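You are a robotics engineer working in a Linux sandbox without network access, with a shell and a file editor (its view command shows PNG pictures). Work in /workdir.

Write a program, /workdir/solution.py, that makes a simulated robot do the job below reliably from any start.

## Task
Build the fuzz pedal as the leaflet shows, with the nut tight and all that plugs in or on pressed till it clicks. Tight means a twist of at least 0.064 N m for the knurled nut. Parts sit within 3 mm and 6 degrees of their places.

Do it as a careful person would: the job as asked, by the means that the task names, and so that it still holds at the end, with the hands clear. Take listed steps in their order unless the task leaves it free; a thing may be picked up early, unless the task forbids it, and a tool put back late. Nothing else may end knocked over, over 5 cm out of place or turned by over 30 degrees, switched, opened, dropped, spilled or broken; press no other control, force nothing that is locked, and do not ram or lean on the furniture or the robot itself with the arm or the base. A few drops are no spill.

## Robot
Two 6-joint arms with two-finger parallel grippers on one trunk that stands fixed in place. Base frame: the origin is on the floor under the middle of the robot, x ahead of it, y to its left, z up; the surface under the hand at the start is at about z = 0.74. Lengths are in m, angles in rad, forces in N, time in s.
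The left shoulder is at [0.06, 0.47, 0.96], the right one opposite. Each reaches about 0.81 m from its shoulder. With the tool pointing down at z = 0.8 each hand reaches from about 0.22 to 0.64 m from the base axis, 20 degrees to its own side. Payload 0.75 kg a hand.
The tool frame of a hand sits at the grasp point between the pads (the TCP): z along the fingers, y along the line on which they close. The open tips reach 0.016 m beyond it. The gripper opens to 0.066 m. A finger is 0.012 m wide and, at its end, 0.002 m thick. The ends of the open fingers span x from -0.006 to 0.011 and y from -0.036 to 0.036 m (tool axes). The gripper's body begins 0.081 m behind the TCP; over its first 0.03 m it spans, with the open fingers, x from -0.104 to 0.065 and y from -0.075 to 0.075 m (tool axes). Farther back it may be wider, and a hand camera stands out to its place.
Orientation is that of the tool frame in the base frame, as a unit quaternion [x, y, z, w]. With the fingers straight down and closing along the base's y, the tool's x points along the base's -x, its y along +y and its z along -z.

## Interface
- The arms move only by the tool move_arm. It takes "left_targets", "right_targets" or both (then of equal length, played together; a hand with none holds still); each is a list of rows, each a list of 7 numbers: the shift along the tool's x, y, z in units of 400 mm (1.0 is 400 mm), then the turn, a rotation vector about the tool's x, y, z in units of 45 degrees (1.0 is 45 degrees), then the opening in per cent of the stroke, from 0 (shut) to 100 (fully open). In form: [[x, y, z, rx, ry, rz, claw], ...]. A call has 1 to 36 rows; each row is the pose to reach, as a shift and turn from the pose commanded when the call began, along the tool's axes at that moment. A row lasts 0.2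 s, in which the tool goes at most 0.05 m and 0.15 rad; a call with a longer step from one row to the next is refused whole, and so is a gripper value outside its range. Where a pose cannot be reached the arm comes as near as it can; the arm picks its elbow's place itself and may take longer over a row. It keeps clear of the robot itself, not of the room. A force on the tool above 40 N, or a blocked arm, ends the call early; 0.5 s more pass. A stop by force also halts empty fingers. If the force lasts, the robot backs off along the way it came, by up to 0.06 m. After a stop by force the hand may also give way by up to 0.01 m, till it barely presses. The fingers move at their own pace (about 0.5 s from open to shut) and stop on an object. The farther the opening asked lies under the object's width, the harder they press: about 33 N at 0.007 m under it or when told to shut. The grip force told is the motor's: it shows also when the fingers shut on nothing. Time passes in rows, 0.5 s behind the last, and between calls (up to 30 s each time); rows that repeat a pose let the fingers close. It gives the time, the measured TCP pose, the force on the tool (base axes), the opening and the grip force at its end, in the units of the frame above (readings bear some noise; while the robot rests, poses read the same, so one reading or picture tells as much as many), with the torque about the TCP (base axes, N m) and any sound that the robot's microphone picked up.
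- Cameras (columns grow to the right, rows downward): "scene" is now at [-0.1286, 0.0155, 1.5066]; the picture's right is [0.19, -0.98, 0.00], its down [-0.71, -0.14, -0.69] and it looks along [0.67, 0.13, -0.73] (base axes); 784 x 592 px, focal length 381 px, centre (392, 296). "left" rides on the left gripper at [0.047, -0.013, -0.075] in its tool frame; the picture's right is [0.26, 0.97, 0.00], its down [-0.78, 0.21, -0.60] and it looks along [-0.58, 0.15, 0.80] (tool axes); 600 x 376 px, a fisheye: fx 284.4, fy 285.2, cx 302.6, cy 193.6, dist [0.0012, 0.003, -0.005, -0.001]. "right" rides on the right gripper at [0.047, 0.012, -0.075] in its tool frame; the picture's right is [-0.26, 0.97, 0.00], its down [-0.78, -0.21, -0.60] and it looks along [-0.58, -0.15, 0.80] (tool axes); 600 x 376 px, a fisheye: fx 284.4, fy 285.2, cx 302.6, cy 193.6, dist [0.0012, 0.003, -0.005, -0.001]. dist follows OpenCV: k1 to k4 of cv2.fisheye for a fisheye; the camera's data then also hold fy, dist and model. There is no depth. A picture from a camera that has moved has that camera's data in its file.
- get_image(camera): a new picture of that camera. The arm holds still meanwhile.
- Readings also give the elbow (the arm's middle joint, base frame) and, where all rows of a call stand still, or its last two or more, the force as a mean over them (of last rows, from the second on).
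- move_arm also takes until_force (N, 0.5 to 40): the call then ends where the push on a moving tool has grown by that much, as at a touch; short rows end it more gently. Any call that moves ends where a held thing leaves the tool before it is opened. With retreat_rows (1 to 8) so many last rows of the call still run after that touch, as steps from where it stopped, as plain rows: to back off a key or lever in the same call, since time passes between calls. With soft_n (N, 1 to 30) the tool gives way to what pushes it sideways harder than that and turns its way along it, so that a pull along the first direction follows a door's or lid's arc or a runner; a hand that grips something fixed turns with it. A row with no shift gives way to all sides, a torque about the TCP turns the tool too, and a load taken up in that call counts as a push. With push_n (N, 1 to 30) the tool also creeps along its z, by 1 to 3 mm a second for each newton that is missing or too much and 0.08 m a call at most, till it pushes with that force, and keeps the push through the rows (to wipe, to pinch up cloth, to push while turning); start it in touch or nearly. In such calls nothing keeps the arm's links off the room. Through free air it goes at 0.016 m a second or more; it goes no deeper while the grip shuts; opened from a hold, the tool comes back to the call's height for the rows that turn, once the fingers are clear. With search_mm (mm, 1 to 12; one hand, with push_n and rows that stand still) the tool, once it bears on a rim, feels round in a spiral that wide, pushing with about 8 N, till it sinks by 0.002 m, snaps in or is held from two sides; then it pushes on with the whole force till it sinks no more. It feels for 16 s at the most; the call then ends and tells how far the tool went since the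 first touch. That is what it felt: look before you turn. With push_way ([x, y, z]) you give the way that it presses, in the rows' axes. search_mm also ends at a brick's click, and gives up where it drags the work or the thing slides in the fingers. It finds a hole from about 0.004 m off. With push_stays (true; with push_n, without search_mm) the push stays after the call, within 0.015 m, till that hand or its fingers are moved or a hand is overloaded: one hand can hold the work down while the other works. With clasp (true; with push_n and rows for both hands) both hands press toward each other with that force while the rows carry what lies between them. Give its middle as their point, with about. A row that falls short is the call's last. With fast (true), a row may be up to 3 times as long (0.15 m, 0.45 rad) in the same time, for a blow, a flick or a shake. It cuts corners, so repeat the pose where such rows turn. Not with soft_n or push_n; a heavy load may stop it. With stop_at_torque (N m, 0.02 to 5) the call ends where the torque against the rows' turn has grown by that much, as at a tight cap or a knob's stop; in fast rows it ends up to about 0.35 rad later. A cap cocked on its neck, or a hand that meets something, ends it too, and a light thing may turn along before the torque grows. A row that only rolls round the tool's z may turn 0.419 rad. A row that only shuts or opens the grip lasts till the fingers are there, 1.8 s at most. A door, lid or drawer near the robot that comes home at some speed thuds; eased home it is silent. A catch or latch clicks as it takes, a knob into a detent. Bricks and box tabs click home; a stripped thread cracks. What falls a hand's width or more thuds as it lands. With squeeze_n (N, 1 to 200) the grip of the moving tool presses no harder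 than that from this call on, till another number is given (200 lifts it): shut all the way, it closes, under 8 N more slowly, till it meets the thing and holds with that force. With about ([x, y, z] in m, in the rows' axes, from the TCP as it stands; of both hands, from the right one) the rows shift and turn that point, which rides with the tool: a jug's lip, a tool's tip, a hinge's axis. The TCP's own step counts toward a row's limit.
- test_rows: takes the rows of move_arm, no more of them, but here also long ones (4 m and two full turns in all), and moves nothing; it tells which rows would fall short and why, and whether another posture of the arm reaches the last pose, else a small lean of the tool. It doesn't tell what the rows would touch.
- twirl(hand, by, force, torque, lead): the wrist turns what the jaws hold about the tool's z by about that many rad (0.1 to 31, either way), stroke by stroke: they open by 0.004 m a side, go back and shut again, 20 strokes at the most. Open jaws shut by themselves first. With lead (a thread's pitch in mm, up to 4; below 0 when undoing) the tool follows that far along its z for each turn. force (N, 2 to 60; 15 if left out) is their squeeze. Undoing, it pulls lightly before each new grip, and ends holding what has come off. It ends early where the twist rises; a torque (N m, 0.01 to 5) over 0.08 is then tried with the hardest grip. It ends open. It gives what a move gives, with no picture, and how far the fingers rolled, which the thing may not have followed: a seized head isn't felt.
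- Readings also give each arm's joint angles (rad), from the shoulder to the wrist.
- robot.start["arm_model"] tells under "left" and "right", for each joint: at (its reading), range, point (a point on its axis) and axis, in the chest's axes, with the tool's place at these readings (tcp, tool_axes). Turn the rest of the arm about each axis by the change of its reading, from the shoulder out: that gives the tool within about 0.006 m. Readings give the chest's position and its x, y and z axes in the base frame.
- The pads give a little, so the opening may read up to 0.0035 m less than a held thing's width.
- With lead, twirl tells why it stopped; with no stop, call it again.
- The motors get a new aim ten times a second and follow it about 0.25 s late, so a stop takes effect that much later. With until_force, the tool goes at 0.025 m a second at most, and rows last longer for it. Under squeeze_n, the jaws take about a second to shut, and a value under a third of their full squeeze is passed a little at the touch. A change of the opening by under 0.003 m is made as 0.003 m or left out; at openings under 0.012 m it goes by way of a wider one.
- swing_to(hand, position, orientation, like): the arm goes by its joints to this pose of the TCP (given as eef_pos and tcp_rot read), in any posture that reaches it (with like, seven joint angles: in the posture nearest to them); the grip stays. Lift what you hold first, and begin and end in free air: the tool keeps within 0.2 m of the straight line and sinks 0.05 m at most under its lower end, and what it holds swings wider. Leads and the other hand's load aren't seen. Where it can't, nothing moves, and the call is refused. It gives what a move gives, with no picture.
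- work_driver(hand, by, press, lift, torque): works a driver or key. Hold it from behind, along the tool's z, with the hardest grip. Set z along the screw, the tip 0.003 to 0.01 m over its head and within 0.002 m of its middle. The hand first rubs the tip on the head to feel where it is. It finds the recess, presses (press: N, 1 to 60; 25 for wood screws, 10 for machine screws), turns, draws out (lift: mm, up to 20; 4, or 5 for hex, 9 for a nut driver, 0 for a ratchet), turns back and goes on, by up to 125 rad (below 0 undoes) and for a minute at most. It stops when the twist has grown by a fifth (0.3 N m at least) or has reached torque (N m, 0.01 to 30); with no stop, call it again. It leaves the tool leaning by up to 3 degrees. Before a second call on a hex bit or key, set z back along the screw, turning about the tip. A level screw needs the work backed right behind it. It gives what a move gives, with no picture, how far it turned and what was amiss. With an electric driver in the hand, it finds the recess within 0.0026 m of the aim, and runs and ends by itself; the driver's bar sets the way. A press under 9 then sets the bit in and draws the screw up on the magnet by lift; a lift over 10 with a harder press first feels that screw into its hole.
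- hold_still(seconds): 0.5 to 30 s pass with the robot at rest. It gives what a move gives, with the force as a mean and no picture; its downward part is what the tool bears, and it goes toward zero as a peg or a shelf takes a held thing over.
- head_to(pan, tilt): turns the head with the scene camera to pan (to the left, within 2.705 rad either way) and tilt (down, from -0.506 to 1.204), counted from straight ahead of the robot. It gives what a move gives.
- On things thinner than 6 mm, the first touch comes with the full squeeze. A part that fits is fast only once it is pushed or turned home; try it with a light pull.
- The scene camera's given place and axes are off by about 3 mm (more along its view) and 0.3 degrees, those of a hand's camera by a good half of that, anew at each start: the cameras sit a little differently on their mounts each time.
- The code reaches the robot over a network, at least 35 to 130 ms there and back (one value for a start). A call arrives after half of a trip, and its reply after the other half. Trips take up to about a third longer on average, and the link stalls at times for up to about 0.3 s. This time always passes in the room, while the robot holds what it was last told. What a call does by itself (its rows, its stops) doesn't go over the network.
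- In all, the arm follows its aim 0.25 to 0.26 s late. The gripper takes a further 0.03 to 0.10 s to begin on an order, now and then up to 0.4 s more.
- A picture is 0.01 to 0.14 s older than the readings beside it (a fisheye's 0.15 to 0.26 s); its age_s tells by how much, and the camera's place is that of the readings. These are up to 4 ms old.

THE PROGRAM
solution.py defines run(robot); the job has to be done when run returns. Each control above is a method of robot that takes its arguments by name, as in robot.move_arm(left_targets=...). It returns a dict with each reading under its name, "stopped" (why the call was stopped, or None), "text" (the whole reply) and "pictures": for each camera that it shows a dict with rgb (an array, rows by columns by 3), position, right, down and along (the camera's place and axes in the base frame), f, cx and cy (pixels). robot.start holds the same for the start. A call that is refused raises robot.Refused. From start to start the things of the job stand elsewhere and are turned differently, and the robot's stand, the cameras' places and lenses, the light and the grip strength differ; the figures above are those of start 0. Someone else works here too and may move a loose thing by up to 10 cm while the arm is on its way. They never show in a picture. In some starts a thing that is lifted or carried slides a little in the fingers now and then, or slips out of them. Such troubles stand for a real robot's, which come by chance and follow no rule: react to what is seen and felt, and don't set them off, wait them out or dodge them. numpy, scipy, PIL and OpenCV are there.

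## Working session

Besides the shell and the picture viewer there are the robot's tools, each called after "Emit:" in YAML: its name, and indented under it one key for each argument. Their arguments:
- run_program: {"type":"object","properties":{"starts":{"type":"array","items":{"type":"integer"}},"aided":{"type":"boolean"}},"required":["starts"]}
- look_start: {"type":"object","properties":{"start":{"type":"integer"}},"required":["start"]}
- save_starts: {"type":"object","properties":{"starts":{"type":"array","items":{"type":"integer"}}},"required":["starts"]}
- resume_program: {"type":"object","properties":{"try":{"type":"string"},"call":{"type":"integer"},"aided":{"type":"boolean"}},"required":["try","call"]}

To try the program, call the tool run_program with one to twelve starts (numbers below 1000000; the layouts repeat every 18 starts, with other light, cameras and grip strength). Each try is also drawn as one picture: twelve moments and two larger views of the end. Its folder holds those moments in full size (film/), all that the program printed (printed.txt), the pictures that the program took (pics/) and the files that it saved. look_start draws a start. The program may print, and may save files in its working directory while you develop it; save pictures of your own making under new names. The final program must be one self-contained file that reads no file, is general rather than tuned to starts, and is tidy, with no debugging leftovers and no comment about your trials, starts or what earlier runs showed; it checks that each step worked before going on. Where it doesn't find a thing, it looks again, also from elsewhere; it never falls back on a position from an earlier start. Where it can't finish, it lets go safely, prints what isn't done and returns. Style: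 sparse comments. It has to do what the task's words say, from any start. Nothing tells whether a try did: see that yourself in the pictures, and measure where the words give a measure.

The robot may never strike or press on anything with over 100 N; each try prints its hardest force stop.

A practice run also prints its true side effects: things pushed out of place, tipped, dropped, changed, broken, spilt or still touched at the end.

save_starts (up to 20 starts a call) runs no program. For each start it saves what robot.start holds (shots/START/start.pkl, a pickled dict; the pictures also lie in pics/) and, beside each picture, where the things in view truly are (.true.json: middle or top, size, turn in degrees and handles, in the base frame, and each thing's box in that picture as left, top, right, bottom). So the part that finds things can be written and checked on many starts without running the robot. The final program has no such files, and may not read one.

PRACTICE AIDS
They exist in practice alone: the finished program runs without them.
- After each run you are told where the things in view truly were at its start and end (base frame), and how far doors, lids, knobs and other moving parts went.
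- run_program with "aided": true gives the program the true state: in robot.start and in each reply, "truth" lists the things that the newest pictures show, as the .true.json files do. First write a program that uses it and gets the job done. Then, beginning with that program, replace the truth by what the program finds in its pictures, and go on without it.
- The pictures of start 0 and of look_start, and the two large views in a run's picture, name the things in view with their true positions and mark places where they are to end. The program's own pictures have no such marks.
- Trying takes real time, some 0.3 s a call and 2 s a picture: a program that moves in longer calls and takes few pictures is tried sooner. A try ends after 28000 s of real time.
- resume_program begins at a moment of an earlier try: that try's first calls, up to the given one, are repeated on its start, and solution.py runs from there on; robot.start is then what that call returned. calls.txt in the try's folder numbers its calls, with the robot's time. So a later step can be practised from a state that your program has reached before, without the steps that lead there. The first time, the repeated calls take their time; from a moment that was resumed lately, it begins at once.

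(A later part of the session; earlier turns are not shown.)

```bash
cd /workdir && cat src/f_arm.py src/h_plan.py
```

```text
# ---------------------------------------------------------------- arms

UPPER_ARM, UPPER_ARM_BEND, FOREARM, HAND_LENGTH = hypot(0.05955, 0.3), atan2(0.05955, 0.3), 0.3, 0.1997
WRIST_TO_TOOL = np.array([[0, 0, 1.0], [0, 1, 0], [-1, 0, 0]])
JOINT_LOW = np.array([-3.0, -1.7, 0.42, -2.2, 0.2, -2.95])
JOINT_HIGH = np.array([3.0, 1.17, 2.9, 2.2, 2.1, 2.95])
DOWN = np.diag([-1.0, 1, -1])
STROKE = 0.066
STIFFNESS = np.array([43, 265, 227, 26, 90, 10])


class Trouble(Exception):
    """Something did not go as planned."""


class Stuck(Exception):
    """The job cannot go on."""


class Linkage:
    """An arm's kinematics, and what is known of the errors in its readings."""

    def __init__(self, hand, mount):
        self.hand, self.side = hand, 1 if hand == "right" else -1
        self.shoulder = np.array([0.06, -0.47 * self.side, 0.96])
        self.mount, self.offsets, self.balance = mount, np.zeros(6), np.ones(3)

    def shift(self, step):
        self.offsets = self.offsets + step

    def forward(self, q):
        R = rot_z(self.side * q[0]) @ rot_y(q[1])
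        p = self.shoulder + R @ [0.05955, 0, 0.3]
        R = R @ rot_y(q[2] - pi / 2)
        p = p + R[:, 0] * FOREARM
        R = R @ rot_x(self.side * q[3]) @ rot_y(q[4]) @ rot_x(self.side * q[5])
        return pose(p + R[:, 0] * HAND_LENGTH, R @ WRIST_TO_TOOL)

    def joints(self, T):
        """The joint angles for a tool pose, or for each of a list of them."""
        T = np.asarray(T)
        x, y, z = (T[..., :3, 3] - T[..., :3, 2] * HAND_LENGTH - self.shoulder).T
        span = np.clip(np.sqrt(x * x + y * y + z * z), 0.05, UPPER_ARM + FOREARM - 1e-6)
        lift = np.arctan2(np.hypot(x, y), z) - np.arccos((UPPER_ARM ** 2 + span ** 2 - FOREARM ** 2) / (2 * UPPER_ARM * span))
        bend = np.arccos((span ** 2 - UPPER_ARM ** 2 - FOREARM ** 2) / (2 * UPPER_ARM * FOREARM))
        turn = np.arctan2(y, x)
        forearm = Rotation.from_euler("ZY", np.array([turn, lift + bend - pi / 2]).T)
        W = (forearm.inv().as_matrix() @ T[..., :3, :3] @ WRIST_TO_TOOL.T).T
        return np.array([self.side * turn, lift - UPPER_ARM_BEND, bend + UPPER_ARM_BEND,
                         self.side * np.arctan2(W[0, 1], -W[0, 2]), np.arctan2(np.hypot(W[0, 1], W[0, 2]), W[0, 0]),
                         self.side * np.arctan2(W[1, 0], W[2, 0])]).T

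    def leeway(self, T):
        """How far the joints are from their limits at a pose; below zero it is out of reach."""
        q = self.joints(T) - self.offsets
        return np.minimum(q - JOINT_LOW, JOINT_HIGH - q).min(-1)

    def jacobian(self, q, rider=np.eye(4)):
        T = self.forward(q) @ rider
        return np.array([offset(self.forward(q + d * 1e-6) @ rider, T) * 1e6 for d in np.eye(6)]).T

    def camera(self, read):
        return self.forward(read + self.offsets) @ self.mount

    def view(self, picture, read, gap):
        view = View(picture, self.balance)
        view.arm, view.read, view.gap = self, read, gap
        self.refresh(view)
        return view

    def refresh(self, view):
        view.T, view.balance = self.camera(view.read), np.float32(self.balance)
        view.riders = [finger.at(inv(self.mount) @ finger.T) for finger in fingers(view.gap)]


def hull_points():
    def rings(low, high, shares, across):
        u, v = np.meshgrid(np.linspace(0, 1, across[0]), np.linspace(0, 1, across[1]))
        mix = np.stack([(1 - u) * (1 - v), u * (1 - v), u * v, (1 - u) * v], -1).reshape(-1, 4)
        return np.vstack([mix @ (low + (high - low) * share) for share in shares])

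    blade = rings(*np.split(FINGERS[1].prisms[0].points, 2), np.linspace(0, 1, 14) ** 1.5, (5, 2))
    carrier = rings(*np.split(box(3, 17, -50, -81, 52, 22, "finger").points, 2), (0, 1), (5, 2))
    face = grid(np.linspace(-104, 65, 12), np.linspace(-75, 75, 11), [-81]) * MM
    face = face[np.abs(face[:, 1]) < np.interp(face[:, 0], [-0.104, -0.042, 0.037, 0.065], [0.036, 0.076, 0.076, 0.046])]
    rim = face[ConvexHull(face[:, :2]).vertices]
    wrist = [rot_z(a * DEG) @ [0.055, 0, z] for a in range(0, 360, 45) for z in (-0.14, -0.17, -0.2)]
    return np.vstack([blade, carrier]), face, np.vstack([rim, rim - [0, 0, 0.03], wrist, [[-0.11, 0, -0.13]]])


FINGER_HULL, PALM_HULL, WRIST_HULL = hull_points()


def hull(gap):
    """Points on the outside of a hand, in its tool frame."""
    return np.vstack([(FINGER_HULL + [0, gap / 2, 0]) * [1, s, 1] for s in (-1, 1)] + [PALM_HULL, WRIST_HULL])


class Arm(Linkage):
    """Drives one arm, leaning against each joint's friction and learning how far it droops."""

    def __init__(self, robot, hand, readings, sounds):
        self.robot, self.hand, self.readings, self.sounds = robot, hand, readings, sounds
        super().__init__(hand, inv(self.reported) @ View(readings["pictures"][hand]).T)
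        self.aim, self.aim_known = self.read, False
        self.droop, self.lean = np.zeros(6), np.zeros(6)
        self.opening, self.load = STROKE, None

    def reading(self, name):
        return np.array(self.readings[f"{self.hand}_{name}"], float)

    @property
    def reported(self):
        return pose(self.reading("eef_pos"), Rotation.from_quat(self.reading("tcp_rot")).as_matrix())

    @property
    def read(self):
        return self.joints(self.reported)

    @property
    def tool(self):
        return self.forward(self.read + self.offsets)

    @property
    def gap(self):
        return float(self.reading("finger_gap"))

    def call(self, name, **arguments):
        try:
            reply = getattr(self.robot, name)(**arguments)
        except self.robot.Refused as refusal:
            raise Trouble(f"{name} was refused ({refusal})") from refusal
        self.readings.update(reply)
        self.sounds += re.findall(r"\w+", " ".join(re.findall(r"heard:(.*)", reply["text"])))
        return reply

    def send(self, aims, **options):
        """Plays joint aims as rows."""
        rows, aims = [], np.clip(aims, JOINT_LOW - 0.1, JOINT_HIGH + 0.045)
        for before, after in zip([self.aim, *aims], aims):
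            step = offset(self.forward(after), self.forward(before))
            count = int(max(np.linalg.norm(step[:3]) / 0.046, np.linalg.norm(step[3:]) / 0.14)) + 1
            rows += list(np.linspace(before, after, count + 1)[1:])
        for part in np.array_split(np.array(rows), (len(rows) + 35) // 36):
            start = inv(self.forward(self.aim))
            steps = [offset(start @ self.forward(aim), np.eye(4)) / np.repeat([0.4, pi / 4], 3) for aim in part]
            targets = [[*step.tolist(), 100 * self.opening / STROKE] for step in steps]
            reply = self.call("move_arm", **{f"{self.hand}_targets": targets}, **options)
            self.aim = part[-1]
            if reply["stopped"] or "out of reach" in reply["text"]:
                self.aim, self.aim_known = self.read, False
                raise Trouble(reply["stopped"] or "a pose was out of reach")

    def aim_for(self, q, step):
        self.lean = np.clip(self.lean + step / 0.001, -1, 1)
        return q - self.offsets + self.droop + self.lean * np.array([5.3, 8.5 + 8.5 * abs(q[1]), 7.5, 3, 2, 4.5]) * 1e-3

    def paced(self, path, stride):
        """Rows along a path of joint angles that start and end gently."""
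        poses = [self.forward(q) for q in path]
        steps = np.array([offset(a, b) for a, b in zip(poses[1:], poses)])
        costs = np.maximum(np.linalg.norm(steps[:, :3], axis=1) / stride, np.linalg.norm(steps[:, 3:], axis=1) / 0.12)
        costs = np.r_[0, np.cumsum(costs + 1e-9)]
        count = int(costs[-1] + 1.7)
        marks = np.minimum((np.arange(count) + 0.5) / max(count - 1, 0.5), 1) * costs[-1]
        return list(np.array([np.interp(marks, costs, joint) for joint in np.transpose(path)]).T)

    def straight(self, start, end):
        return self.joints([nudge(start, offset(end, start) * share) for share in np.linspace(0, 1, 9)])

    def follow(self, rows, learn=0.8):
        aims = [self.aim_for(q, q - before) for before, q in zip([self.read + self.offsets] + rows, rows)]
        self.send(aims + aims[-1:])
        miss = (rows[-1] - self.offsets - self.read) * (np.abs(self.lean) > 0.9)
        self.droop = np.clip(self.droop + learn * miss * [1, 1, 1, 0.75, 0.6, 0.75], -0.05, 0.05)

    def line(self, T, stride=0.025, learn=0.8):
        self.follow(self.paced(self.straight(self.tool, T), stride), learn)

    def descend(self, T, heights):
        """Comes down over T in small steps, each of which trims the last one's miss; gives the miss sideways."""
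        for height in heights:
            self.line(raised(T, height), 0.004, 0.4)
        return np.linalg.norm(self.miss(T)[:2])

    def anchor(self):
        """Makes the robot's command equal to the aim again."""
        T = self.forward(self.aim)
        with suppress(Trouble):
            self.call("swing_to", hand=self.hand, position=T[:3, 3].tolist(),
                      orientation=Rotation.from_matrix(T[:3, :3]).as_quat().tolist(), like=self.reading("joint angles").tolist())
            self.aim_known = True

    def feel(self):
        """Feels round in a small spiral for the hole that the load has missed."""
        self.call("move_arm", **{f"{self.hand}_targets": [[0] * 7] * 3}, push_n=6, search_mm=2.5,
                  push_way=(-self.tool[2, :3]).tolist())
        self.aim, self.aim_known, self.lean = self.read + self.droop, False, np.zeros(6)
        self.anchor()

    def miss(self, T):
        """From the fingertips to where they would be at T."""
        return apply(T, FINGERTIP) - apply(self.tool, FINGERTIP)

    def press(self, force):
        """Aims the joints so that the fingertips push straight down from where they are."""
        q = self.read + self.offsets
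        give = -force * self.jacobian(q, pose(FINGERTIP))[2] / STIFFNESS
        self.lean = np.zeros(6)
        aim = self.aim_for(q, give * [0, 1, 1, 0, 0, 0]) + give
        self.send([*np.linspace(self.aim, aim, 5)[1:], aim])

    def relax(self):
        """Stops pushing, where the hand is."""
        self.lean = np.zeros(6)
        self.send([self.read + self.droop] * 2)

    def grip(self, opening):
        self.opening = min(opening, STROKE)
        self.send([self.aim] * 2)

    def roll(self, angle, pivot):
        """Turns clockwise about a point of the tool, by the wrist alone; gives the twist that this takes."""
        start, aims = self.read + self.offsets, []
        centre = apply(self.forward(start), pivot)
        for share in np.linspace(0, 1, int(abs(angle) / 0.13) + 2)[1:]:
            q = start + np.eye(6)[5] * self.side * angle * share
            q[3:5] += np.linalg.solve(self.jacobian(q, pose(pivot))[:2, 3:5], (centre - apply(self.forward(q), pivot))[:2])
            aims.append(self.aim + q - start)
        self.send(aims + aims[-1:])
        return -self.reading("moment") @ self.tool[:3, 2]

    def look(self):
        return self.view(self.call("get_image", camera=self.hand)["pictures"][self.hand], self.read, self.gap)



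# ---------------------------------------------------------------- planning

def floor(points):
    """The height of the table, or of the robot's own deck."""
    return np.where(points[..., 0] < 0.19, 0.85, TABLE)


class Bench:
    """What stands on the table, and the room that it leaves."""

    def __init__(self):
        self.bodies, self.missing, self.reserved = {}, {}, []
        self.fence, self.far, self.daring = ConvexHull(CORE), 0.6, 0.0

    def adopt(self, body, views):
        """Notes a part that these views show, and its stand if it lies on one."""
        name, scene = body.name, [other for other in self.others() if not other.name.startswith(body.name)]
        if name.split()[-1] in MARKS and body.T[2, 2] > 0.9:
            orient(best_views(views, body.centre, scene, 5, views), body, scene)
        if name in STANDS and len(body.model.prisms) > len(KIT[name].model.prisms):
            self.bodies[f"{name} stand"], body.model = Body(f"{name} stand", STANDS[name], body.T), KIT[name].model
        self.bodies[name] = body
        self.missing.pop(name, None)

    def lose(self, body):
        """A body is to be looked for; till it is found, it is still avoided where it was."""
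        self.missing[body.name] = body.centre

    @contextmanager
    def supposing(self, bodies):
        real, self.bodies = self.bodies, bodies
        try:
            yield
        finally:
            self.bodies = real

    def mark_out(self):
        """The parts show how far the free table top reaches."""
        points = np.vstack([body.points[:, :2] for body in self.bodies.values()] + [self.fence.points])
        self.fence, self.far = ConvexHull(points), max(self.far, points[:, 0].max() + 8 * MM)

    def outside(self, points):
        return (points[..., :2] @ self.fence.equations[:, :2].T + self.fence.equations[:, 2]).max(-1)

    def ground(self, points):
        """The height to stay above: table, strange things at the sides, leaflets at the back."""
        sides = np.clip(2 * (self.outside(points) - 0.03 - self.daring), 0, 0.09) * (np.abs(points[..., 1]) > 0.2)
        return floor(points) + np.maximum(sides, 2.8 * (points[..., 0] - self.far - self.daring))

    def others(self, name=None):
        return [body for body in self.bodies.values() if body.name != name]

    def room(self, points, name, limit):
        """Each point's distance from all bodies but one, if under limit."""
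        room = np.full(len(points), limit)
        for body in self.others(name):
            local = apply(inv(body.T), points)
            near = np.nonzero(((local > body.model.low - limit) & (local < body.model.high + limit)).all(1))[0]
            if len(near):
                room[near] = np.minimum(room[near], body.model.distance(local[near]))
        return room

    def free_space(self, points, name):
        """How far places on the table are from the nearest body but one, or from its known extent."""
        return np.min([0.01 - self.outside(points)] + [body.gap_to(points) for body in self.others(name) + self.reserved], 0)

    def gap_round(self, body):
        return self.free_space(apply(body.T, body.model.lattice), body.name).min()

    def clearance(self, T, gap, name, ground=True):
        """The room round a hand, in units of the least that will do."""
        local = hull(gap)
        points = apply(T, local)
        room = self.room(points, name, 0.012)
        if ground:
            room = np.minimum(room, points[:, 2] - self.ground(points))
        return (room / (0.4 * MM + 0.035 * (FINGERTIP[2] - local[:, 2]))).min()

    def lift_needed(self, points, name, cruise=0.0):
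        needed = (np.maximum(self.ground(points), TABLE + cruise) - points[:, 2]).max()
        for body in self.others(name):
            near = np.linalg.norm(points[:, :2] - body.centre[:2], axis=1) < body.model.radius + 0.015
            if near.any():
                needed = max(needed, body.points[:, 2].max() - points[near, 2].min())
        return max(needed + 0.015, 0.0)

    def travel(self, arm, T):
        """Up, across over everything on the way, and straight down to T; a load is carried low."""
        points, name = hull(max(arm.opening, arm.gap))[::3], arm.load and arm.load.name
        cruise = 0.05 if self.missing or not arm.load else 0.0
        if arm.load:
            points = np.vstack([points, arm.load.points, apply(arm.load.T, arm.load.model.lattice)])

        def lifted(T):
            return raised(T, self.lift_needed(apply(T, points), name, cruise))

        start, end = lifted(arm.tool), lifted(T)
        if not arm.aim_known:
            arm.line(start, learn=0)
            arm.anchor()
        poses = [arm.forward(q) for q in np.linspace(arm.joints(start), arm.joints(end), 40)]
        lifts = ndimage.maximum_filter1d([self.lift_needed(apply(P, points), name, cruise) for P in poses], 5)
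        poses = [raised(P, lift) for P, lift in zip(poses, ndimage.uniform_filter1d(lifts, 3))]
        legs = [arm.straight(arm.tool, poses[0]), arm.joints(poses), arm.straight(poses[-1], T)]
        legs = [np.clip(leg, JOINT_LOW + arm.offsets - 0.08, JOINT_HIGH + arm.offsets + 0.04) for leg in legs]
        arm.follow([q for leg, stride in zip(legs, (0.025, 0.035, 0.025)) for q in arm.paced(leg, stride)])


CORE = np.array([[0.3, -0.2], [0.3, 0.2], [0.58, 0.2], [0.58, -0.2]])
```

```bash
cd /workdir && cat src/i_moves.py
```

```text
class Move:
    """A way for an arm to take a body to a goal; grasp is the tool's pose in the body's frame."""

    def __init__(self, arm, body, grasp, hold, spare, goal):
        self.arm, self.body, self.grasp, self.spare, self.goal = arm, body, grasp, spare, goal
        self.width, self.play, self.fits, self.held = hold.width, hold.play, False, inv(grasp)


def pad_middle(turn, depth):
    """The middle of the level line across the pads that lies depth over their lowest corner, in the tool's frame."""
    corners = FINGERS[1].prisms[0].points[[0, 1, 5, 4]] * [1, 0, 1]
    heights = corners @ turn[2] - (corners @ turn[2]).min() - depth
    return np.mean([a + (b - a) * h / (h - k) for a, b, h, k in
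                    zip(corners, np.roll(corners, 1, 0), heights, np.roll(heights, 1)) if h * k < 0], 0)


def grasps(body, holds, steepest, skew=0.0):
    """Tool poses that pinch a body with a level closing line, each with its hold and merit; skew takes it by the corners."""
    R, found = body.T[:3, :3], []
    for hold in holds:
        if hold.axis is not None:
            closings = [s * rot_z(turn) @ R[:, hold.axis] for s in (-1, 1) for turn in {skew, -skew}]
            hold = copy.copy(hold)
            hold.width *= cos(skew) + sin(skew)
        elif abs(R[2, 2]) > 0.9:
            closings = [rot_z(a * DEG)[:, 0] for a in range(0, 360, 15)]
        else:
            closings = [s * unit(np.cross(UP, R[:, 2])) for s in (-1, 1)]
        for y, tilt, depth in itertools.product(closings, np.arange(-49, 50, 7) * DEG, hold.depths):
            if abs(y[2]) < 0.3 and abs(tilt) <= steepest and hold.width < STROKE - 5 * MM:
                z = unit(np.cross(y, UP) * sin(tilt) + np.cross(y, np.cross(y, UP)) * cos(tilt))
                turn = np.array([np.cross(y, z), y, z]).T
                if hold.axis is None and abs(R[2, 2]) > 0.9:
                    middle = pad_middle(turn, depth)
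                else:
                    middle = FINGERTIP - UP * (depth - 5 * MM * abs(sin(tilt))) / cos(tilt)
                found.append((pose(apply(body.T, hold.centre) - turn @ middle, turn), hold, hold.merit + 80 * (depth - hold.depths[0])))
    return found


def ease(arm, tools, margin=0.0):
    """How well an arm manages these tool poses; minus infinity where it does not."""
    higher = tools + pose([0, 0, 0.05]) - np.eye(4)
    leeway = np.minimum(arm.leeway(tools), arm.leeway(higher))
    wrists = (tools[:, :3, :3] @ WRIST_HULL.T + tools[:, :3, 3:]).transpose(0, 2, 1)
    clear = (wrists[..., 2] > floor(wrists) + 3 * MM).all(1)
    return np.where((leeway > margin) & clear, np.minimum(leeway / 0.3, 1) - 2 * (1 + tools[:, 2, 2]), -np.inf)


class Planner:
    """Chooses arms, grasps and places to set things down."""

    def __init__(self, bench, arms):
        self.bench, self.arms, self.builder, self.parts = bench, arms, None, dict(KIT)

    def taking(self, body, tool, hold):
        """The spare opening with which the hand can go down round a body, and its merit."""
        if body.distance(apply(tool, hull(hold.width + 1.2 * MM)[:2 * len(FINGER_HULL)])).min() < 0:
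            return 0, -np.inf
        for spare, merit in ((12 * MM, 0), (8 * MM, -0.3), (5 * MM, -0.8)):
            spare = min(spare, STROKE - hold.width)
            clearance = min(self.bench.clearance(tool, hold.width + s, body.name) for s in (0, spare))
            if clearance >= 1:
                return spare, merit + min(clearance, 3) / 4
        return 0, -np.inf

    def transfer(self, body, goal_sets, steepest=pi, facing=None, skew=0.0, sink=0.0):
        """The best move of a body to each set of goal poses in turn, where there is one.

        facing is a point on whose side the camera should be at the goal; sink is the room needed under the fingers there.
        """
        options = grasps(body, self.parts[body.name].holds, steepest, skew)
        if not options:
            return
        tools, taking = np.array([tool for tool, _, _ in options]), cache(lambda i: self.taking(body, *options[i][:2]))
        starts = np.array([ease(arm, tools) + [merit for _, _, merit in options] for arm in self.arms])
        if not any(taking(i)[0] for i in np.argsort(-starts.max(0)) if starts[:, i].max() > -np.inf):
            return
        for goals in goal_sets:
            pairs = []
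            for arm, start in zip(self.arms, starts):
                usable = np.nonzero(start > -np.inf)[0]
                for goal in goals if len(usable) else ():
                    ends = goal @ inv(body.T) @ tools[usable]
                    merits = start[usable] + ease(arm, ends, 0.02 if facing is None else 0.07)
                    if facing is not None:
                        merits += 0.4 * np.clip(ends[:, :2, 0] @ (facing - goal[:3, 3])[:2] / 0.02, -1, 1)
                    pairs += [(merits[k], arm, usable[k], goal, ends[k]) for k in np.nonzero(merits > -np.inf)[0]]
            best, tried = (-np.inf, None), 0
            for merit, arm, i, goal, end in sorted(pairs, key=lambda pair: -pair[0]):
                if merit + 1.5 < best[0] or tried > (40 if best[1] else 250):
                    break
                hold, (spare, bonus) = options[i][1], taking(i)
                if not spare:
                    starts[:, i] = -np.inf
                    continue
                tried += 1
                clearance = self.bench.clearance(raised(end, -sink), hold.width + LET_GO, body.name)
                merit += bonus + min(clearance, 3) / 4
                if clearance >= 1 and merit > best[0]:
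                    best = merit, Move(arm, body, inv(body.T) @ tools[i], hold, spare, goal)
            if best[1]:
                yield best[1]

    def fitting(self, body):
        """The move that takes a body straight to its place on the pedal, if there is one."""
        part, pedal = self.parts[body.name], self.bench.bodies["base"]
        if body.T[2, 2] < 0.95:
            return None
        place = raised(pedal.T @ part.place, part.drop)
        count = part.turns or 12
        goals = [place @ pose(R=rot_z(2 * pi * k / count)) for k in range(count)]
        steepest, sink = (50 * DEG, 0) if body.name in STANDS else (15 * DEG, 2 * MM)
        for move in self.transfer(body, [goals], steepest, pedal.centre, sink=sink):
            move.fits = True
            return move

    def spots(self, body):
        """Free places on the table, first those that the builder reaches easily."""
        places = grid(np.arange(0.22, 0.6, 0.015), np.arange(-0.36, 0.36, 0.015), [TABLE])
        gaps = self.bench.free_space(places, body.name) - min(body.model.radius, 0.02 if body.model.radius < 0.04 else 0.035)
        reach = np.linalg.norm((places - self.builder.shoulder)[:, :2], axis=1)
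        merits = np.minimum(gaps, 0.03) / 0.015 - np.clip((np.abs(reach - 0.45) - 0.08) / 0.04, 0, 2)
        merits -= np.linalg.norm(places - body.centre, axis=1) / 0.15
        chosen = []
        for i in np.argsort(-merits):
            if gaps[i] > 0.004 and all(np.linalg.norm(places[i] - p) > 0.025 for p in chosen):
                chosen.append(places[i])
        return chosen

    def setting_down(self, body, turns=(0,), good=lambda moved: True, skew=0.0):
        """Moves that set a body down on a free spot, raised by one of these turns, so that it is good."""
        R = body.T[:3, :3]
        hinge = unit(np.cross(R[:, 2], UP)) if abs(R[2, 2]) < 0.95 else R[:, 1]
        sets = ([body.at(resting(body.model, rot_z(yaw) @ rot(hinge * turn) @ R, spot))
                 for yaw in np.arange(12) * pi / 6 for turn in turns] for spot in self.spots(body))
        yield from self.transfer(body, ([moved.T for moved in each if self.bench.gap_round(moved) > 0.008 and good(moved)]
                                        for each in sets), skew=skew)

    def staging(self, body):
        """A move that sets a body down where, and how, it is easier to take on."""
        def handier(arms, skew=0.0):
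            for steepest in [30 * DEG] if upright else tipped - np.array([48, 41, 34]) * DEG:
                if self.can_take(body, arms, steepest):
                    break
                yield from self.setting_down(body, good=lambda moved: self.can_take(moved, arms, steepest), skew=skew)

        tipped = angle_between(body.T[:3, 2], UP)
        if tipped > 2.3:
            return next(self.setting_down(body, [pi / 2, -pi / 2]), None)
        upright = tipped < 0.3
        raising = [0] if upright else tipped - np.array([0, 8, 16]) * DEG
        ready = (move for move in itertools.islice(self.setting_down(body, raising), 30) if self.fitting(settled(body.at(move.goal))))
        return next(itertools.chain(ready, handier([self.builder]), () if upright else self.setting_down(body, raising),
                                    *(handier(self.arms, skew) for skew in SKEWS)), None)

    def aside(self, body):
        """A move that just takes a body out of the way."""
        return self.boldly(lambda: next((move for skew in SKEWS for move in self.setting_down(body, skew=skew)), None))

    def boldly(self, plan):
        """The plan that goes least far into the unknown round the parts."""
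        for self.bench.daring in (0, 0.012, 0.025, 0.04, 0.06):
            move = plan()
            if move:
                return move

    def clearing(self, body):
        """A move that takes a close neighbour of a body away."""
        gaps = {other: other.gap_to(body.points).min() for other in self.bench.others(body.name)
                if other.name in KIT and other.name not in ("base", *STANDS)}
        return next(filter(None, (self.aside(other) for other in sorted(gaps, key=gaps.get) if gaps[other] < 0.03)), None)

    def workplace(self):
        """Chooses the builder; gives the next move toward a place for the pedal that serves, or None if it is there."""
        bodies, pedal = self.bench.bodies, self.bench.bodies["base"]
        thin = [bodies[name] for name in STANDS if name in bodies]
        loose = [body for body in bodies.values() if body.name in KIT and body.model.radius < 0.04 and body not in thin]
        fixed = {name: body for name, body in bodies.items() if body not in loose}
        poses = np.array([pedal.T] + [pose([x, y, TABLE], rot_z(yaw * DEG)) for x in np.arange(0.25, 0.52, 0.015)
                                      for y in np.arange(-0.24, 0.24, 0.015) for yaw in range(0, 360, 15)])

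        def placed(points):
            return (poses[:, :3, :3] @ points.T + poses[:, :3, 3:]).transpose(0, 2, 1)

        outlines = placed(pedal.model.lattice[pedal.model.lattice[:, 2] == 0])
        with self.bench.supposing(fixed):
            gaps = self.bench.free_space(outlines, "base").min(1)
        in_way = np.zeros((len(loose), len(poses)), bool)
        for k, body in enumerate(loose):
            gap = body.gap_to(outlines).min(1)
            in_way[k], gaps = gap < 0.008, np.where(gap < 0.008, gaps, np.minimum(gaps, gap))
        work = placed(np.array([part.place[:3, 3] for part in KIT.values()]))
        reaches = np.array([np.linalg.norm((work - arm.shoulder)[..., :2], axis=2).max(1) for arm in self.arms])
        merits = np.minimum(gaps, 0.03) / 0.015 - np.maximum(reaches - 0.54, 0) / 0.03 - np.maximum(reaches[::-1] - 0.6, 0) / 0.04
        merits -= 1.5 * in_way.sum(0) + np.maximum(0.285 - work[..., 0].min(1), 0) / 0.005
        merits[:, 0] += 1.5
        merits[(reaches > 0.585) | (gaps < 0.006)] = -np.inf
        tried = []
        for k, i in zip(*np.unravel_index(np.argsort(-merits, axis=None), merits.shape)):
            if merits[k, i] == -np.inf or len(tried) > 60:
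                break
            if any(k == j and np.abs(work[m] - work[i]).max() < 0.025 for j, m in tried):
                continue
            tried.append((k, i))
            self.builder, there = self.arms[k], {"base": pedal.at(poses[i])}
            cleared = fixed | {body.name: body for body, out in zip(loose, in_way[:, i]) if not out}
            with self.bench.supposing(cleared | there):
                if not all(self.boldly(lambda: self.fitting(body)) for body in thin):
                    continue
            with self.bench.supposing(cleared):
                move = self.boldly(lambda: next(self.transfer(pedal, [[poses[i]]]), None)) if i else None
            if in_way[:, i].any() and (move or not i):
                self.bench.reserved = [there["base"]]
                move, self.bench.reserved = self.aside(loose[in_way[:, i].argmax()]), []
            if move or not (i or in_way[:, i].any()):
                return move
        raise Stuck("there is no room to build in")

    def viewpoint(self, place, earlier, active, height=0.085):
        """An arm and a tool pose that show a place from another side than the earlier views did."""
        best = -np.inf, None, None
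        seen = [unit(view.T[:3, 3] - place) for view in earlier]
        for arm in self.arms:
            outward = unit((place - arm.shoulder) * [1, 1, 0])
            turns = [rot(np.cross(outward, UP) * lean * DEG) @ rot_z(yaw * DEG) @ DOWN
                     for lean in (-15, 0, 20, 40) for yaw in range(0, 360, 30)]
            tools = np.array([pose(place - R @ [0.015, 0, height], R) for R in turns])
            for merit, T in zip(ease(arm, tools), tools):
                side = unit(apply(T, arm.mount[:3, 3]) - place)
                merit += 2 * min([angle_between(side, other) for other in seen] + [0.6]) + 0.7 * (arm is active)
                if merit > best[0]:
                    T = raised(T, self.bench.lift_needed(apply(T, hull(STROKE)), None))
                    merit -= 20 * (T[2, 3] - place[2] - height)
                    best = max(best, (merit if arm.leeway(T) > 0 else -np.inf, arm, T), key=lambda choice: choice[0])
        return best[1:]

    def fingertip(self, spot):
        """The arm and the hand's turn with which shut fingertips best press on a spot."""
        tools = np.array([pose(spot - R @ FINGERTIP, R) for R in (rot_z(a * DEG) @ DOWN for a in range(0, 360, 15))])
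        rooms = np.array([min(self.bench.clearance(raised(T, 1.5 * MM), 0, None), 3) for T in tools])
        merits = np.array([ease(arm, tools) + rooms + (arm is self.builder) for arm in self.arms])
        k, i = np.unravel_index(merits.argmax(), merits.shape)
        return self.arms[k], tools[i, :3, :3]

    def assemble(self, names):
        """Makes these parts pieces of the pedal."""
        pedal = self.parts["base"] = copy.copy(KIT["base"])
        prisms = list(pedal.model.prisms)
        for name in names:
            prisms += [prism.moved(KIT[name].place) for prism in KIT[name].model.prisms]
            if KIT[name].model.radius > 0.04:
                pedal.key, pedal.area = KIT[name].key, KIT[name].area
        pedal.model = self.bench.bodies["base"].model = Model(prisms)

    def can_take(self, body, arms, steepest):
        """Whether one of these arms can take a body easily, with its hand within an angle of the body's axis."""
        options = [o for o in grasps(body, self.parts[body.name].holds, pi) if angle_between(-o[0][:3, 2], body.T[:3, 2]) < steepest]
        eases = np.max([ease(arm, np.array([tool for tool, _, _ in options])) for arm in arms], 0) if options else []
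        return any(e > -0.3 and self.taking(body, tool, hold)[1] > 0.3 for e, (tool, hold, _) in zip(eases, options))


def settled(body):
    """A body that was let go nearly upright, once it has fallen onto its foot."""
    axis = np.cross(body.T[:3, 2], UP)
    if body.T[2, 2] < 0.9:
        return body
    return body.at(resting(body.model, rot(unit(axis) * angle_between(body.T[:3, 2], UP)) @ body.T[:3, :3],
                           apply(body.T, body.model.centres[0])))


LET_GO, SKEWS = 4 * MM, (0, 15 * DEG, 32 * DEG)
ORDER = ["battery", "board", "transistor 1", "transistor 2", "black jack", "white jack", "blue pot", "yellow pot", "red pot",
         "switch", "cover", "washer", "nut", "cap", "blue knob", "yellow knob", "red knob"]
```

```bash
cd /workdir && cat src/g_find.py src/e_fit.py
```

```text
# ---------------------------------------------------------------- finding the parts

WORK_AREA = np.array([[0.14, -0.58], [0.78, 0.5]])
FAR = 0.42


def blobs(view, key):
    """Patches of a colour: pixel, place over the table, area in mm2, and whether all of it shows."""
    mask = np.uint8((agreement(view.look, COLOURS.index(key)) > 0) & view.clear)
    mask = cv2.morphologyEx(mask, cv2.MORPH_CLOSE, np.ones((3, 3), np.uint8))
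    _, labels, stats, centres = cv2.connectedComponentsWithStats(mask)
    cut = set(np.unique(labels[cv2.dilate(np.uint8(~view.clear), np.ones((3, 3), np.uint8)) > 0]))
    places = view.on_level(centres, TABLE + 8 * MM)
    ranges = np.linalg.norm(places - view.T[:3, 3], axis=1)
    areas = stats[:, cv2.CC_STAT_AREA] * (ranges / MM / view.focal[0]) ** 2
    wanted = (stats[:, cv2.CC_STAT_AREA] >= 10) & (ranges < FAR) & (places[:, :2] > WORK_AREA[0]).all(1) & (places[:, :2] < WORK_AREA[1]).all(1)
    return [(centres[i], places[i], areas[i], i not in cut) for i in np.nonzero(wanted)[0] if i]


def clusters(points, radius):
    """Index lists of the points that lie together, the fullest first."""
    points, groups = np.array(points).reshape(-1, 3), []
    near = np.linalg.norm(points[:, None] - points, axis=2) < radius
    while near.any():
        groups.append(np.nonzero(near[near.sum(1).argmax()])[0])
        near[groups[-1]] = near[:, groups[-1]] = False
    return groups


def resting(model, R, place):
    """The pose of a model that lies on the table, turned by R, with its main piece over place."""
    return pose([*(place[:2] - (R @ model.centres[0])[:2]), TABLE - (model.points @ R[2]).min()], R)


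class Patch:
    """What a view shows on a level grid round a place, to be compared with a model laid there."""

    def __init__(self, view, model, key, place, reach, scene):
        self.eye, self.key, self.shifts = view.T[:3, 3], COLOURS.index(key), 0
        self.cell = min(model.radius / 14, 2.5 * MM)
        self.margin = int(reach / self.cell)
        half = int(1.15 * (model.radius + min(model.radius, 0.015)) / self.cell) + self.margin
        steps = np.arange(-half, half + 1) * self.cell
        points = place + np.stack(np.meshgrid(steps, steps, [0]), -1)[:, :, 0]
        uv = np.float32(view.project(points))
        rays = unit(points - self.eye)
        others = [body for body in scene + view.others if np.linalg.norm(body.centre - place) < body.model.radius + 2 * half * self.cell]
        self.seen = np.float32((cv2.remap(np.uint8(view.clear), uv, None, cv2.INTER_NEAREST) > 0) &
                               (cast(others, self.eye, rays.reshape(-1, 3))[1] < 0).reshape(uv.shape[:2]))
        inner = slice(self.margin, len(steps) - self.margin)
        self.rays, look = rays[inner, inner], cv2.remap(view.look, uv, None, cv2.INTER_LINEAR)
        slack = np.ones((3, 3) if model.radius > 0.04 else (1, 1), np.uint8)
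        self.agree = {c: cv2.dilate(np.float32(agreement(look, c)), slack) * self.seen for c in {*model.colours, self.key, BARE}}

    def compare(self, body):
        """For each shift of the body: its likeness, and the share of it in sight."""
        depth, prism = body.model.cast(apply(inv(body.T), self.eye), self.rays.reshape(-1, 3) @ body.T[:3, :3])
        colour = np.where(prism < 0, -1, body.model.colours[prism]).reshape(self.rays.shape[:2])
        # Only the top of a white thing is brighter than the table.
        height = np.where(colour == WHITE, depth.reshape(colour.shape) * self.rays[..., 2], -1)
        colour[(colour == WHITE) & (height < height.max() - 0.7 * MM)] = BARE
        shape = np.uint8(colour >= 0)
        ring = np.float32(cv2.dilate(shape, np.ones((7, 7), np.uint8)) - cv2.dilate(shape, np.ones((3, 3), np.uint8)))
        layers = {c: np.float32(colour == c) for c in np.unique(colour[colour >= 0])}
        weights = {c: (layer.sum() + 10) ** -0.5 for c, layer in layers.items()}
        total = sum(weights[c] * layers[c].sum() for c in layers)
        likeness = sum(cv2.matchTemplate(self.agree[c], layers[c] * weights[c], cv2.TM_CCORR) for c in layers) / total
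        likeness -= cv2.matchTemplate(np.maximum(self.agree[self.key], 0), ring, cv2.TM_CCORR) / ring.sum()
        return likeness, cv2.matchTemplate(self.seen, np.float32(shape), cv2.TM_CCORR) / shape.sum()


def best_views(views, place, scene, count, favoured):
    def merit(view):
        uv = view.project(place + np.array([[0, 0, 0], [1, 0, 0], [-1, 0, 0], [0, 1, 0], [0, -1, 0]]) * 0.012)
        uv = uv[view.inside(uv)]
        shown = (view.colours_at(scene, uv)[1] < 0).sum() if len(uv) else 0
        distance = np.linalg.norm(place - view.T[:3, 3])
        return shown ** 2 / distance * (distance < FAR) * (1 if view in favoured else 0.4)

    merits = np.array([merit(view) for view in views])
    return [views[i] for i in np.argsort(-merits)[:count] if merits[i] > 0.3 * merits.max()]


def likeness(views, body, key, scene):
    """How well the colours of the pictures go with a body."""
    place = apply(body.T, body.model.centres[0])
    sums = np.sum([Patch(view, body.model, key, place, 0, scene).compare(body) for view in views], 0).ravel()
    return sums[0] / (sums[1] + 0.1)


def fit_resting(views, body, scene, reaches):
    """Fits a body that lies on a level; gives how well the pictures bear it out."""
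    fit = Fit(scene).free(body, [8, 8, 0.3], [0.5, 0.5, 15]).see(views, [body])
    for view in views[1:]:
        fit.free(view, 0.5, 0.15)
    before = [view.T for view in views]
    fit.solve(reaches)
    for view, T in zip(views, before):
        view.T = T
    return fit.support()


def orient(views, body, scene):
    """Turns a body about its axis till its mark lies where the views show it; gives by what margin."""
    points, measure, count = MARKS[body.name.split()[-1]]
    turns, scores = [body.T @ pose(R=rot_z(2 * pi * k / count)) for k in range(count)], []
    for T in turns:
        values = [[-1e-9]]
        for view in views:
            world = apply(T, points)
            uv = view.project(world)
            depth = view.colours_at([body.at(T)] + scene, uv)[0]
            shown = view.inside(uv) & (depth > np.linalg.norm(world - view.T[:3, 3], axis=1) - 1.5 * MM)
            if shown.any():
                values.append(measure(cv2.remap(view.look, np.float32(uv[None, shown]), None, cv2.INTER_LINEAR)[0]))
        scores.append(np.concatenate(values).mean())
    body.T = turns[np.argmax(scores)]
    return max(scores) - np.median(scores)


def pointer_angle(view, knob):
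    """By how much the pale line on a knob's top is turned from where its pose has it."""
    along, across = np.arange(2, 6.3, 0.25), np.arange(-2, 2.1, 0.2)

    def paleness(angle):
        points = grid(across, along, [16]) @ rot_z(angle).T * MM
        look = cv2.remap(view.look, np.float32(view.project(apply(knob.T, points))[None]), None, cv2.INTER_LINEAR)[0]
        vivid = np.hypot(look[:, 0], look[:, 1]).reshape(len(along), -1)
        return ramp(-vivid / np.percentile(vivid, 75), -0.8, -0.3) + 1e-9

    angle = max(np.arange(-pi, pi, 6 * DEG), key=lambda angle: paleness(angle)[:, np.abs(across) < 0.7].sum())
    weights = paleness(angle)
    return angle - np.clip(np.polyfit(along, weights @ across / weights.sum(1), 1)[0], -0.2, 0.2)


def recognise(views, judges, name, part, place, reach, scene):
    """The best pose of a part within reach of a place, as (score, body); its colours are scored in the judges' views."""
    model, guesses = part.model, []
    for R in part.rests:
        middle = apply(resting(model, R, place), model.centres[0])
        patches = [Patch(view, model, part.key, middle, reach, scene) for view in views]
        cell, margin, odd = patches[0].cell, patches[0].margin, 0.08 * (R is not part.rests[0])
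        turns = part.turns if abs(R[2, 2]) > 0.9 else 1
        count = int(2.6 * model.radius / cell / turns) if turns else 1
        for yaw in np.arange(count) * 2 * pi / (count * (turns or 1)):
            body = Body(name, model, resting(model, rot_z(yaw) @ R, place))
            alike, shown = np.sum([patch.compare(body) for patch in patches], 0)
            score = alike / (shown + 0.3 * len(views))
            row, column = np.unravel_index(score.argmax(), score.shape)
            body.shift(np.array([column - margin, row - margin, 0, 0, 0, 0]) * cell)
            guesses.append((score.max() - odd, odd, body))
    guesses.sort(key=lambda guess: -guess[0])
    pixels = np.clip(1.5 * cell * views[0].focal[0] / np.linalg.norm(place - views[0].T[:3, 3]), 3, 8)
    results = []
    for score, odd, body in guesses:
        if score < max(guesses[0][0] - 0.12, 0) or len(results) == 4:
            break
        if all(np.abs(body.points - other.points).max() > 0.45 * model.radius for _, other in results):
            support = fit_resting(views, body, scene, (pixels, 0.6 * pixels, 1.8))
            results.append(((support + likeness(judges, body, part.key, scene)) / 2 - odd, body))
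    return max(results, key=lambda result: result[0], default=(0.0, None))


def find_parts(views, parts, scene):
    """Looks for these parts (name: Part) wherever the views show their colours; gives name: (score, body)."""
    found, scene = {}, list(scene)
    for key in ("orange", "board", "brass", "teal", "purple", "green", "red", "blue", "yellow", "gold", "white", "black"):
        names = [name for name, part in parts.items() if part.key == key]
        if not names:
            continue
        area, large = parts[names[0]].area, parts[names[0]].model.radius > 0.04
        seeds = [(view, place) for view in views for uv, place, size, _ in blobs(view, key)
                 if min(0.2 * area, 300) < size < 2.5 * area and view.colours_at(scene, uv[None])[1][0] < 0]
        results, sure = [], []
        for group in clusters([place for _, place in seeds], 0.06 if large else 0.012)[:4 + 2 * len(names)]:
            place, showing = np.mean([seeds[i][1] for i in group], 0), [seeds[i][0] for i in group]
            chosen = best_views(views, place, scene, 2 if large else 3, showing)
            judges = best_views(views, place, scene, 7, views) if large else chosen
            here = [recognise(chosen, judges, name, part, place, 0.06 if large else 0.01, scene)
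                    for name in names for part in dict.fromkeys([parts[name], ON_STAND.get(name)]) if part and chosen]
            results += [result for result in here if result[1]]
            sure += [body.name for score, body in here if score > 0.6 and score == max(s for s, _ in here)]
            if all(sure.count(name) > (name.startswith("transistor") and len(names) > 1) for name in names):
                break
        for score, body in sorted(results, key=lambda result: -result[0]):
            taken = any(other.distance(body.centre[None])[0] < 4 * MM for other in scene if other.name != f"{body.name} stand")
            if score > 0.28 and body.name not in found and not taken:
                found[body.name] = score, body
                scene.append(body)
    return found


class Spot(Outline):
    """A point seen at a pixel, in the guise of an outline."""

    def __init__(self, view, body, uv):
        self.view, self.body, self.points, self.uv, self.normal = view, body, np.zeros((2, 3)), np.array([uv, uv]), np.eye(2)
        self.miss, self.trust, self.quality = np.zeros(2), np.full(2, 0.3), np.ones(2)


class Calibration(Fit):
    """A fit in which each view is tied to its arm, whose joints read wrong by unknown offsets."""

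    def __init__(self, views, scene=()):
        super().__init__(scene)
        self.views, self.arms = views, list(dict.fromkeys(view.arm for view in views))
        self.nodes = views + self.arms

    def normal_equations(self, scale):
        H, g = super().normal_equations(scale)
        root = 1 / np.repeat([0.6 * MM, 0.003], 3)
        for view in self.views:
            k = np.r_[self.columns(view), self.columns(view.arm)]
            J = np.c_[np.eye(6), -view.arm.jacobian(view.read + view.arm.offsets, view.arm.mount)] * root[:, None]
            H[np.ix_(k, k)] += J.T @ J
            g[k] -= J.T @ (root * offset(view.T, view.arm.camera(view.read)))
        for arm in self.arms:
            k = self.columns(arm)
            H[k, k] += np.eye(6) / 0.03 ** 2
            g[k] -= arm.offsets / 0.03 ** 2
        return H, g


def calibrate_roughly(views):
    """Finds the joint offsets that make the views agree on where the coloured patches are."""
    keys = {"red": 340, "yellow": 340, "blue": 340, "purple": 380, "green": 380, "gold": 150, "teal": 900}
    seen = {key: [(view, uv) for view in views for uv, _, area, whole in blobs(view, key) if whole and 0.5 < area / size < 1.6]
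            for key, size in keys.items()}
    for radius, scale in ((0.045, 12), (0.025, 6), (0.012, 3), (0.008, 2)):
        fit = Calibration(views)
        for sightings in seen.values():
            places = [view.on_level(uv, TABLE + 8 * MM) for view, uv in sightings]
            for group in clusters(places, radius):
                if len(group) > 1:
                    mark = Body("mark", None, pose(np.mean([places[i] for i in group], 0)))
                    fit.free(mark, [50, 50, 1.5], 1)
                    fit.outlines += [Spot(sightings[i][0], mark, sightings[i][1]) for i in group]
        for factor in (2, 1.4, 1, 1):
            fit.step(factor * scale)


def calibrate_finely(views, bodies):
    fit = Calibration(views, bodies)
    for body in bodies:
        fit.free(body, [50, 50, 0.3], [0.3, 0.3, 10])
        fit.see([view for view in views if np.linalg.norm(body.centre - view.T[:3, 3]) < 0.34], [body])
    return fit.solve((3, 2, 1.5))


def find_kit(views):
    """Finds the parts, calibrates the arms on the plainest, then looks anew for the rest."""
    calibrate_roughly(views)
    kit = KIT | ON_STAND
    plain = {name: part for name, part in kit.items() if part.key not in ("white", "black", "gold")}
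    found = {name: result for name, result in find_parts(views, plain, []).items() if result[0] > 0.5}
    calibrate_finely(views, [body for _, body in found.values()])
    rest = {name: part for name, part in kit.items() if name not in found}
    found |= find_parts(views, rest, [body for _, body in found.values()])
    calibrate_finely(views, [body for score, body in found.values() if score > 0.4])
    return found


def balance_colours(views):
    """Sets each camera's gains so that the table comes out mid grey."""
    table = np.stack(np.meshgrid(np.linspace(0.3, 0.6, 15), np.linspace(-0.2, 0.2, 15), [TABLE]), -1).reshape(-1, 3)
    pixels = []
    for view in views:
        uv = view.project(table)
        u, v = uv[view.inside(uv)].astype(int).T
        pixels.append(view.raw[v, u][view.clear[v, u]] + 1.0)
    pixels = np.vstack(pixels)
    level = pixels.mean(1, keepdims=True)
    return PALETTE["table"][0] / (np.median(level) * np.median(pixels / level, 0))


def fit_mount(views):
    """The camera's pose on the hand, from where it sees the fingers in all these views."""
    eye, pair = copy.copy(views[0]), fingers(views[0].gap)
    eye.T, eye.riders = eye.arm.mount, []
    eye.raw = np.sort([view.raw for view in views], axis=0)[len(views) // 2:-2].mean(0)
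    fit = Fit().free(eye, 2.5, 0.2)
    steps = np.arange(-8, 8.1, 0.8) * MM
    shifts = np.stack(np.meshgrid(steps, steps, steps), -1).reshape(-1, 3)
    contrast = 0
    for finger in pair:
        outline = Outline(eye, finger, pair, spacing=6)
        uv = eye.project(apply(finger.T, outline.points) - shifts[:, None])
        contrast += (eye.sample(uv + 3 * outline.normal) - eye.sample(uv - 3 * outline.normal)).mean((1, 2))
    eye.shift(np.r_[shifts[contrast.argmax()], 0, 0, 0])
    for reach in (4, 3, 2, 1.5):
        fit.outlines = [Outline(eye, finger, pair, spacing=1.5) for finger in pair]
        for outline in fit.outlines:
            outline.inner[:] = BLACK
            outline.trust *= np.where(outline.points[:, 2] > -0.015, 1, 0.1)
            outline.match(reach)
        for scale in (1.0, 0.7):
            fit.step(scale * reach)
    return eye.T

class Fit:
    """Moves bodies and cameras until the models' edges lie on the pictures' edges."""

    def __init__(self, scene=()):
        self.scene, self.nodes, self.priors, self.pairs, self.outlines = list(scene), [], [], [], []

    def free(self, node, shift, turn, parent=None, mean=None, axes=np.eye(3)):
        """Lets node move about mean (its pose in parent), with spreads in mm and degrees along axes."""
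        if node not in self.nodes:
            self.nodes.append(node)
        if mean is None:
            mean = node.T if parent is None else inv(parent.T) @ node.T
        spread = np.r_[np.ones(3) * shift * MM, np.ones(3) * turn * DEG]
        self.priors.append((node, parent, mean, np.kron(np.eye(2), axes.T) / spread[:, None]))
        return self

    def see(self, views, bodies):
        self.pairs += itertools.product(views, bodies)
        return self

    def trace(self, reach):
        bodies = list({b.name: b for b in self.scene + [b for _, b in self.pairs]}.values())
        self.outlines = [Outline(view, body, bodies) for view, body in self.pairs]
        self.outlines = [o for o in self.outlines if len(o.uv) >= 6]
        for outline in self.outlines:
            outline.match(reach)

    def columns(self, node):
        return slice(6 * self.nodes.index(node), 6 * self.nodes.index(node) + 6)

    def edge_rows(self, outline, scale):
        world, slope, moved = outline.slopes()
        nodes = [node for node in (outline.body, outline.view) if node in self.nodes]
        J = np.hstack([np.c_[slope, np.cross(world - node.T[:3, 3], slope)] * (1 if node is outline.body else -1)
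                       for node in nodes])
        miss = outline.miss - moved
        weight = outline.trust * outline.quality / (1 + (miss / scale) ** 2) ** 2
        weight /= 0.45 ** 2 * (1 + weight.sum() / 200)
        return np.r_[tuple(self.columns(node) for node in nodes)], J, miss, weight

    def prior_rows(self, node, parent, mean, root):
        base = np.eye(4) if parent is None else parent.T
        turn = base[:3, :3].T
        J = np.zeros((6, 6 * len(self.nodes)))
        J[:, self.columns(node)] = np.kron(np.eye(2), turn)
        if parent in self.nodes:
            block = -np.kron(np.eye(2), turn)
            block[:3, 3:] = turn @ np.cross(np.eye(3), node.T[:3, 3] - base[:3, 3])
            J[:, self.columns(parent)] = block
        return root @ J, -root @ offset(inv(base) @ node.T, mean)

    def normal_equations(self, scale):
        H, g = np.zeros((6 * len(self.nodes),) * 2), np.zeros(6 * len(self.nodes))
        for prior in self.priors:
            J, miss = self.prior_rows(*prior)
            H, g = H + J.T @ J, g + J.T @ miss
        for outline in self.outlines:
            k, J, miss, weight = self.edge_rows(outline, scale)
            # Blur swells or shrinks a whole outline alike; that must not pass for a change of distance.
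            swell, total = J.T @ weight, weight.sum() + 1 / 0.15 ** 2
            H[np.ix_(k, k)] += (J.T * weight) @ J - np.outer(swell, swell) / total
            g[k] += J.T @ (weight * miss) - swell * (weight @ miss) / total
        return H, g

    def step(self, scale):
        self.information, g = self.normal_equations(scale)
        step = np.linalg.solve(self.information, g)
        for node in self.nodes:
            node.shift(step[self.columns(node)])

    def solve(self, reaches=(4, 2.5, 1.5, 1.5)):
        for reach in reaches:
            self.trace(reach)
            for scale in (1.0, 0.7, 0.55):
                self.step(scale * reach)
        self.trace(1.5)
        return self

    def support(self, body=None, view=None):
        chosen = [o for o in self.outlines if body in (None, o.body) and view in (None, o.view)]
        return sum(o.support() * o.trust.sum() for o in chosen) / (sum(o.trust.sum() for o in chosen) + 4)


def best_shift(outlines, reach):
    """The shift in the picture, in pixels, that lays these outlines of one view best on its edges."""
    steps = np.arange(-reach, reach + 0.1)
    shifts = np.stack(np.meshgrid(steps, steps), -1).reshape(-1, 2)
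    total, count = np.zeros(len(shifts)), 1e-9
    for outline in outlines:
        t, _, score = outline.responses(1.5 * reach)
        k = np.rint((outline.normal @ shifts.T - t[0]) * 2).astype(int)
        total += outline.trust @ np.take_along_axis(score, k, 1)
        count += outline.trust.sum()
    total = total / count - 0.1 * (shifts ** 2).sum(1) / reach ** 2
    return shifts[total.argmax()]
```

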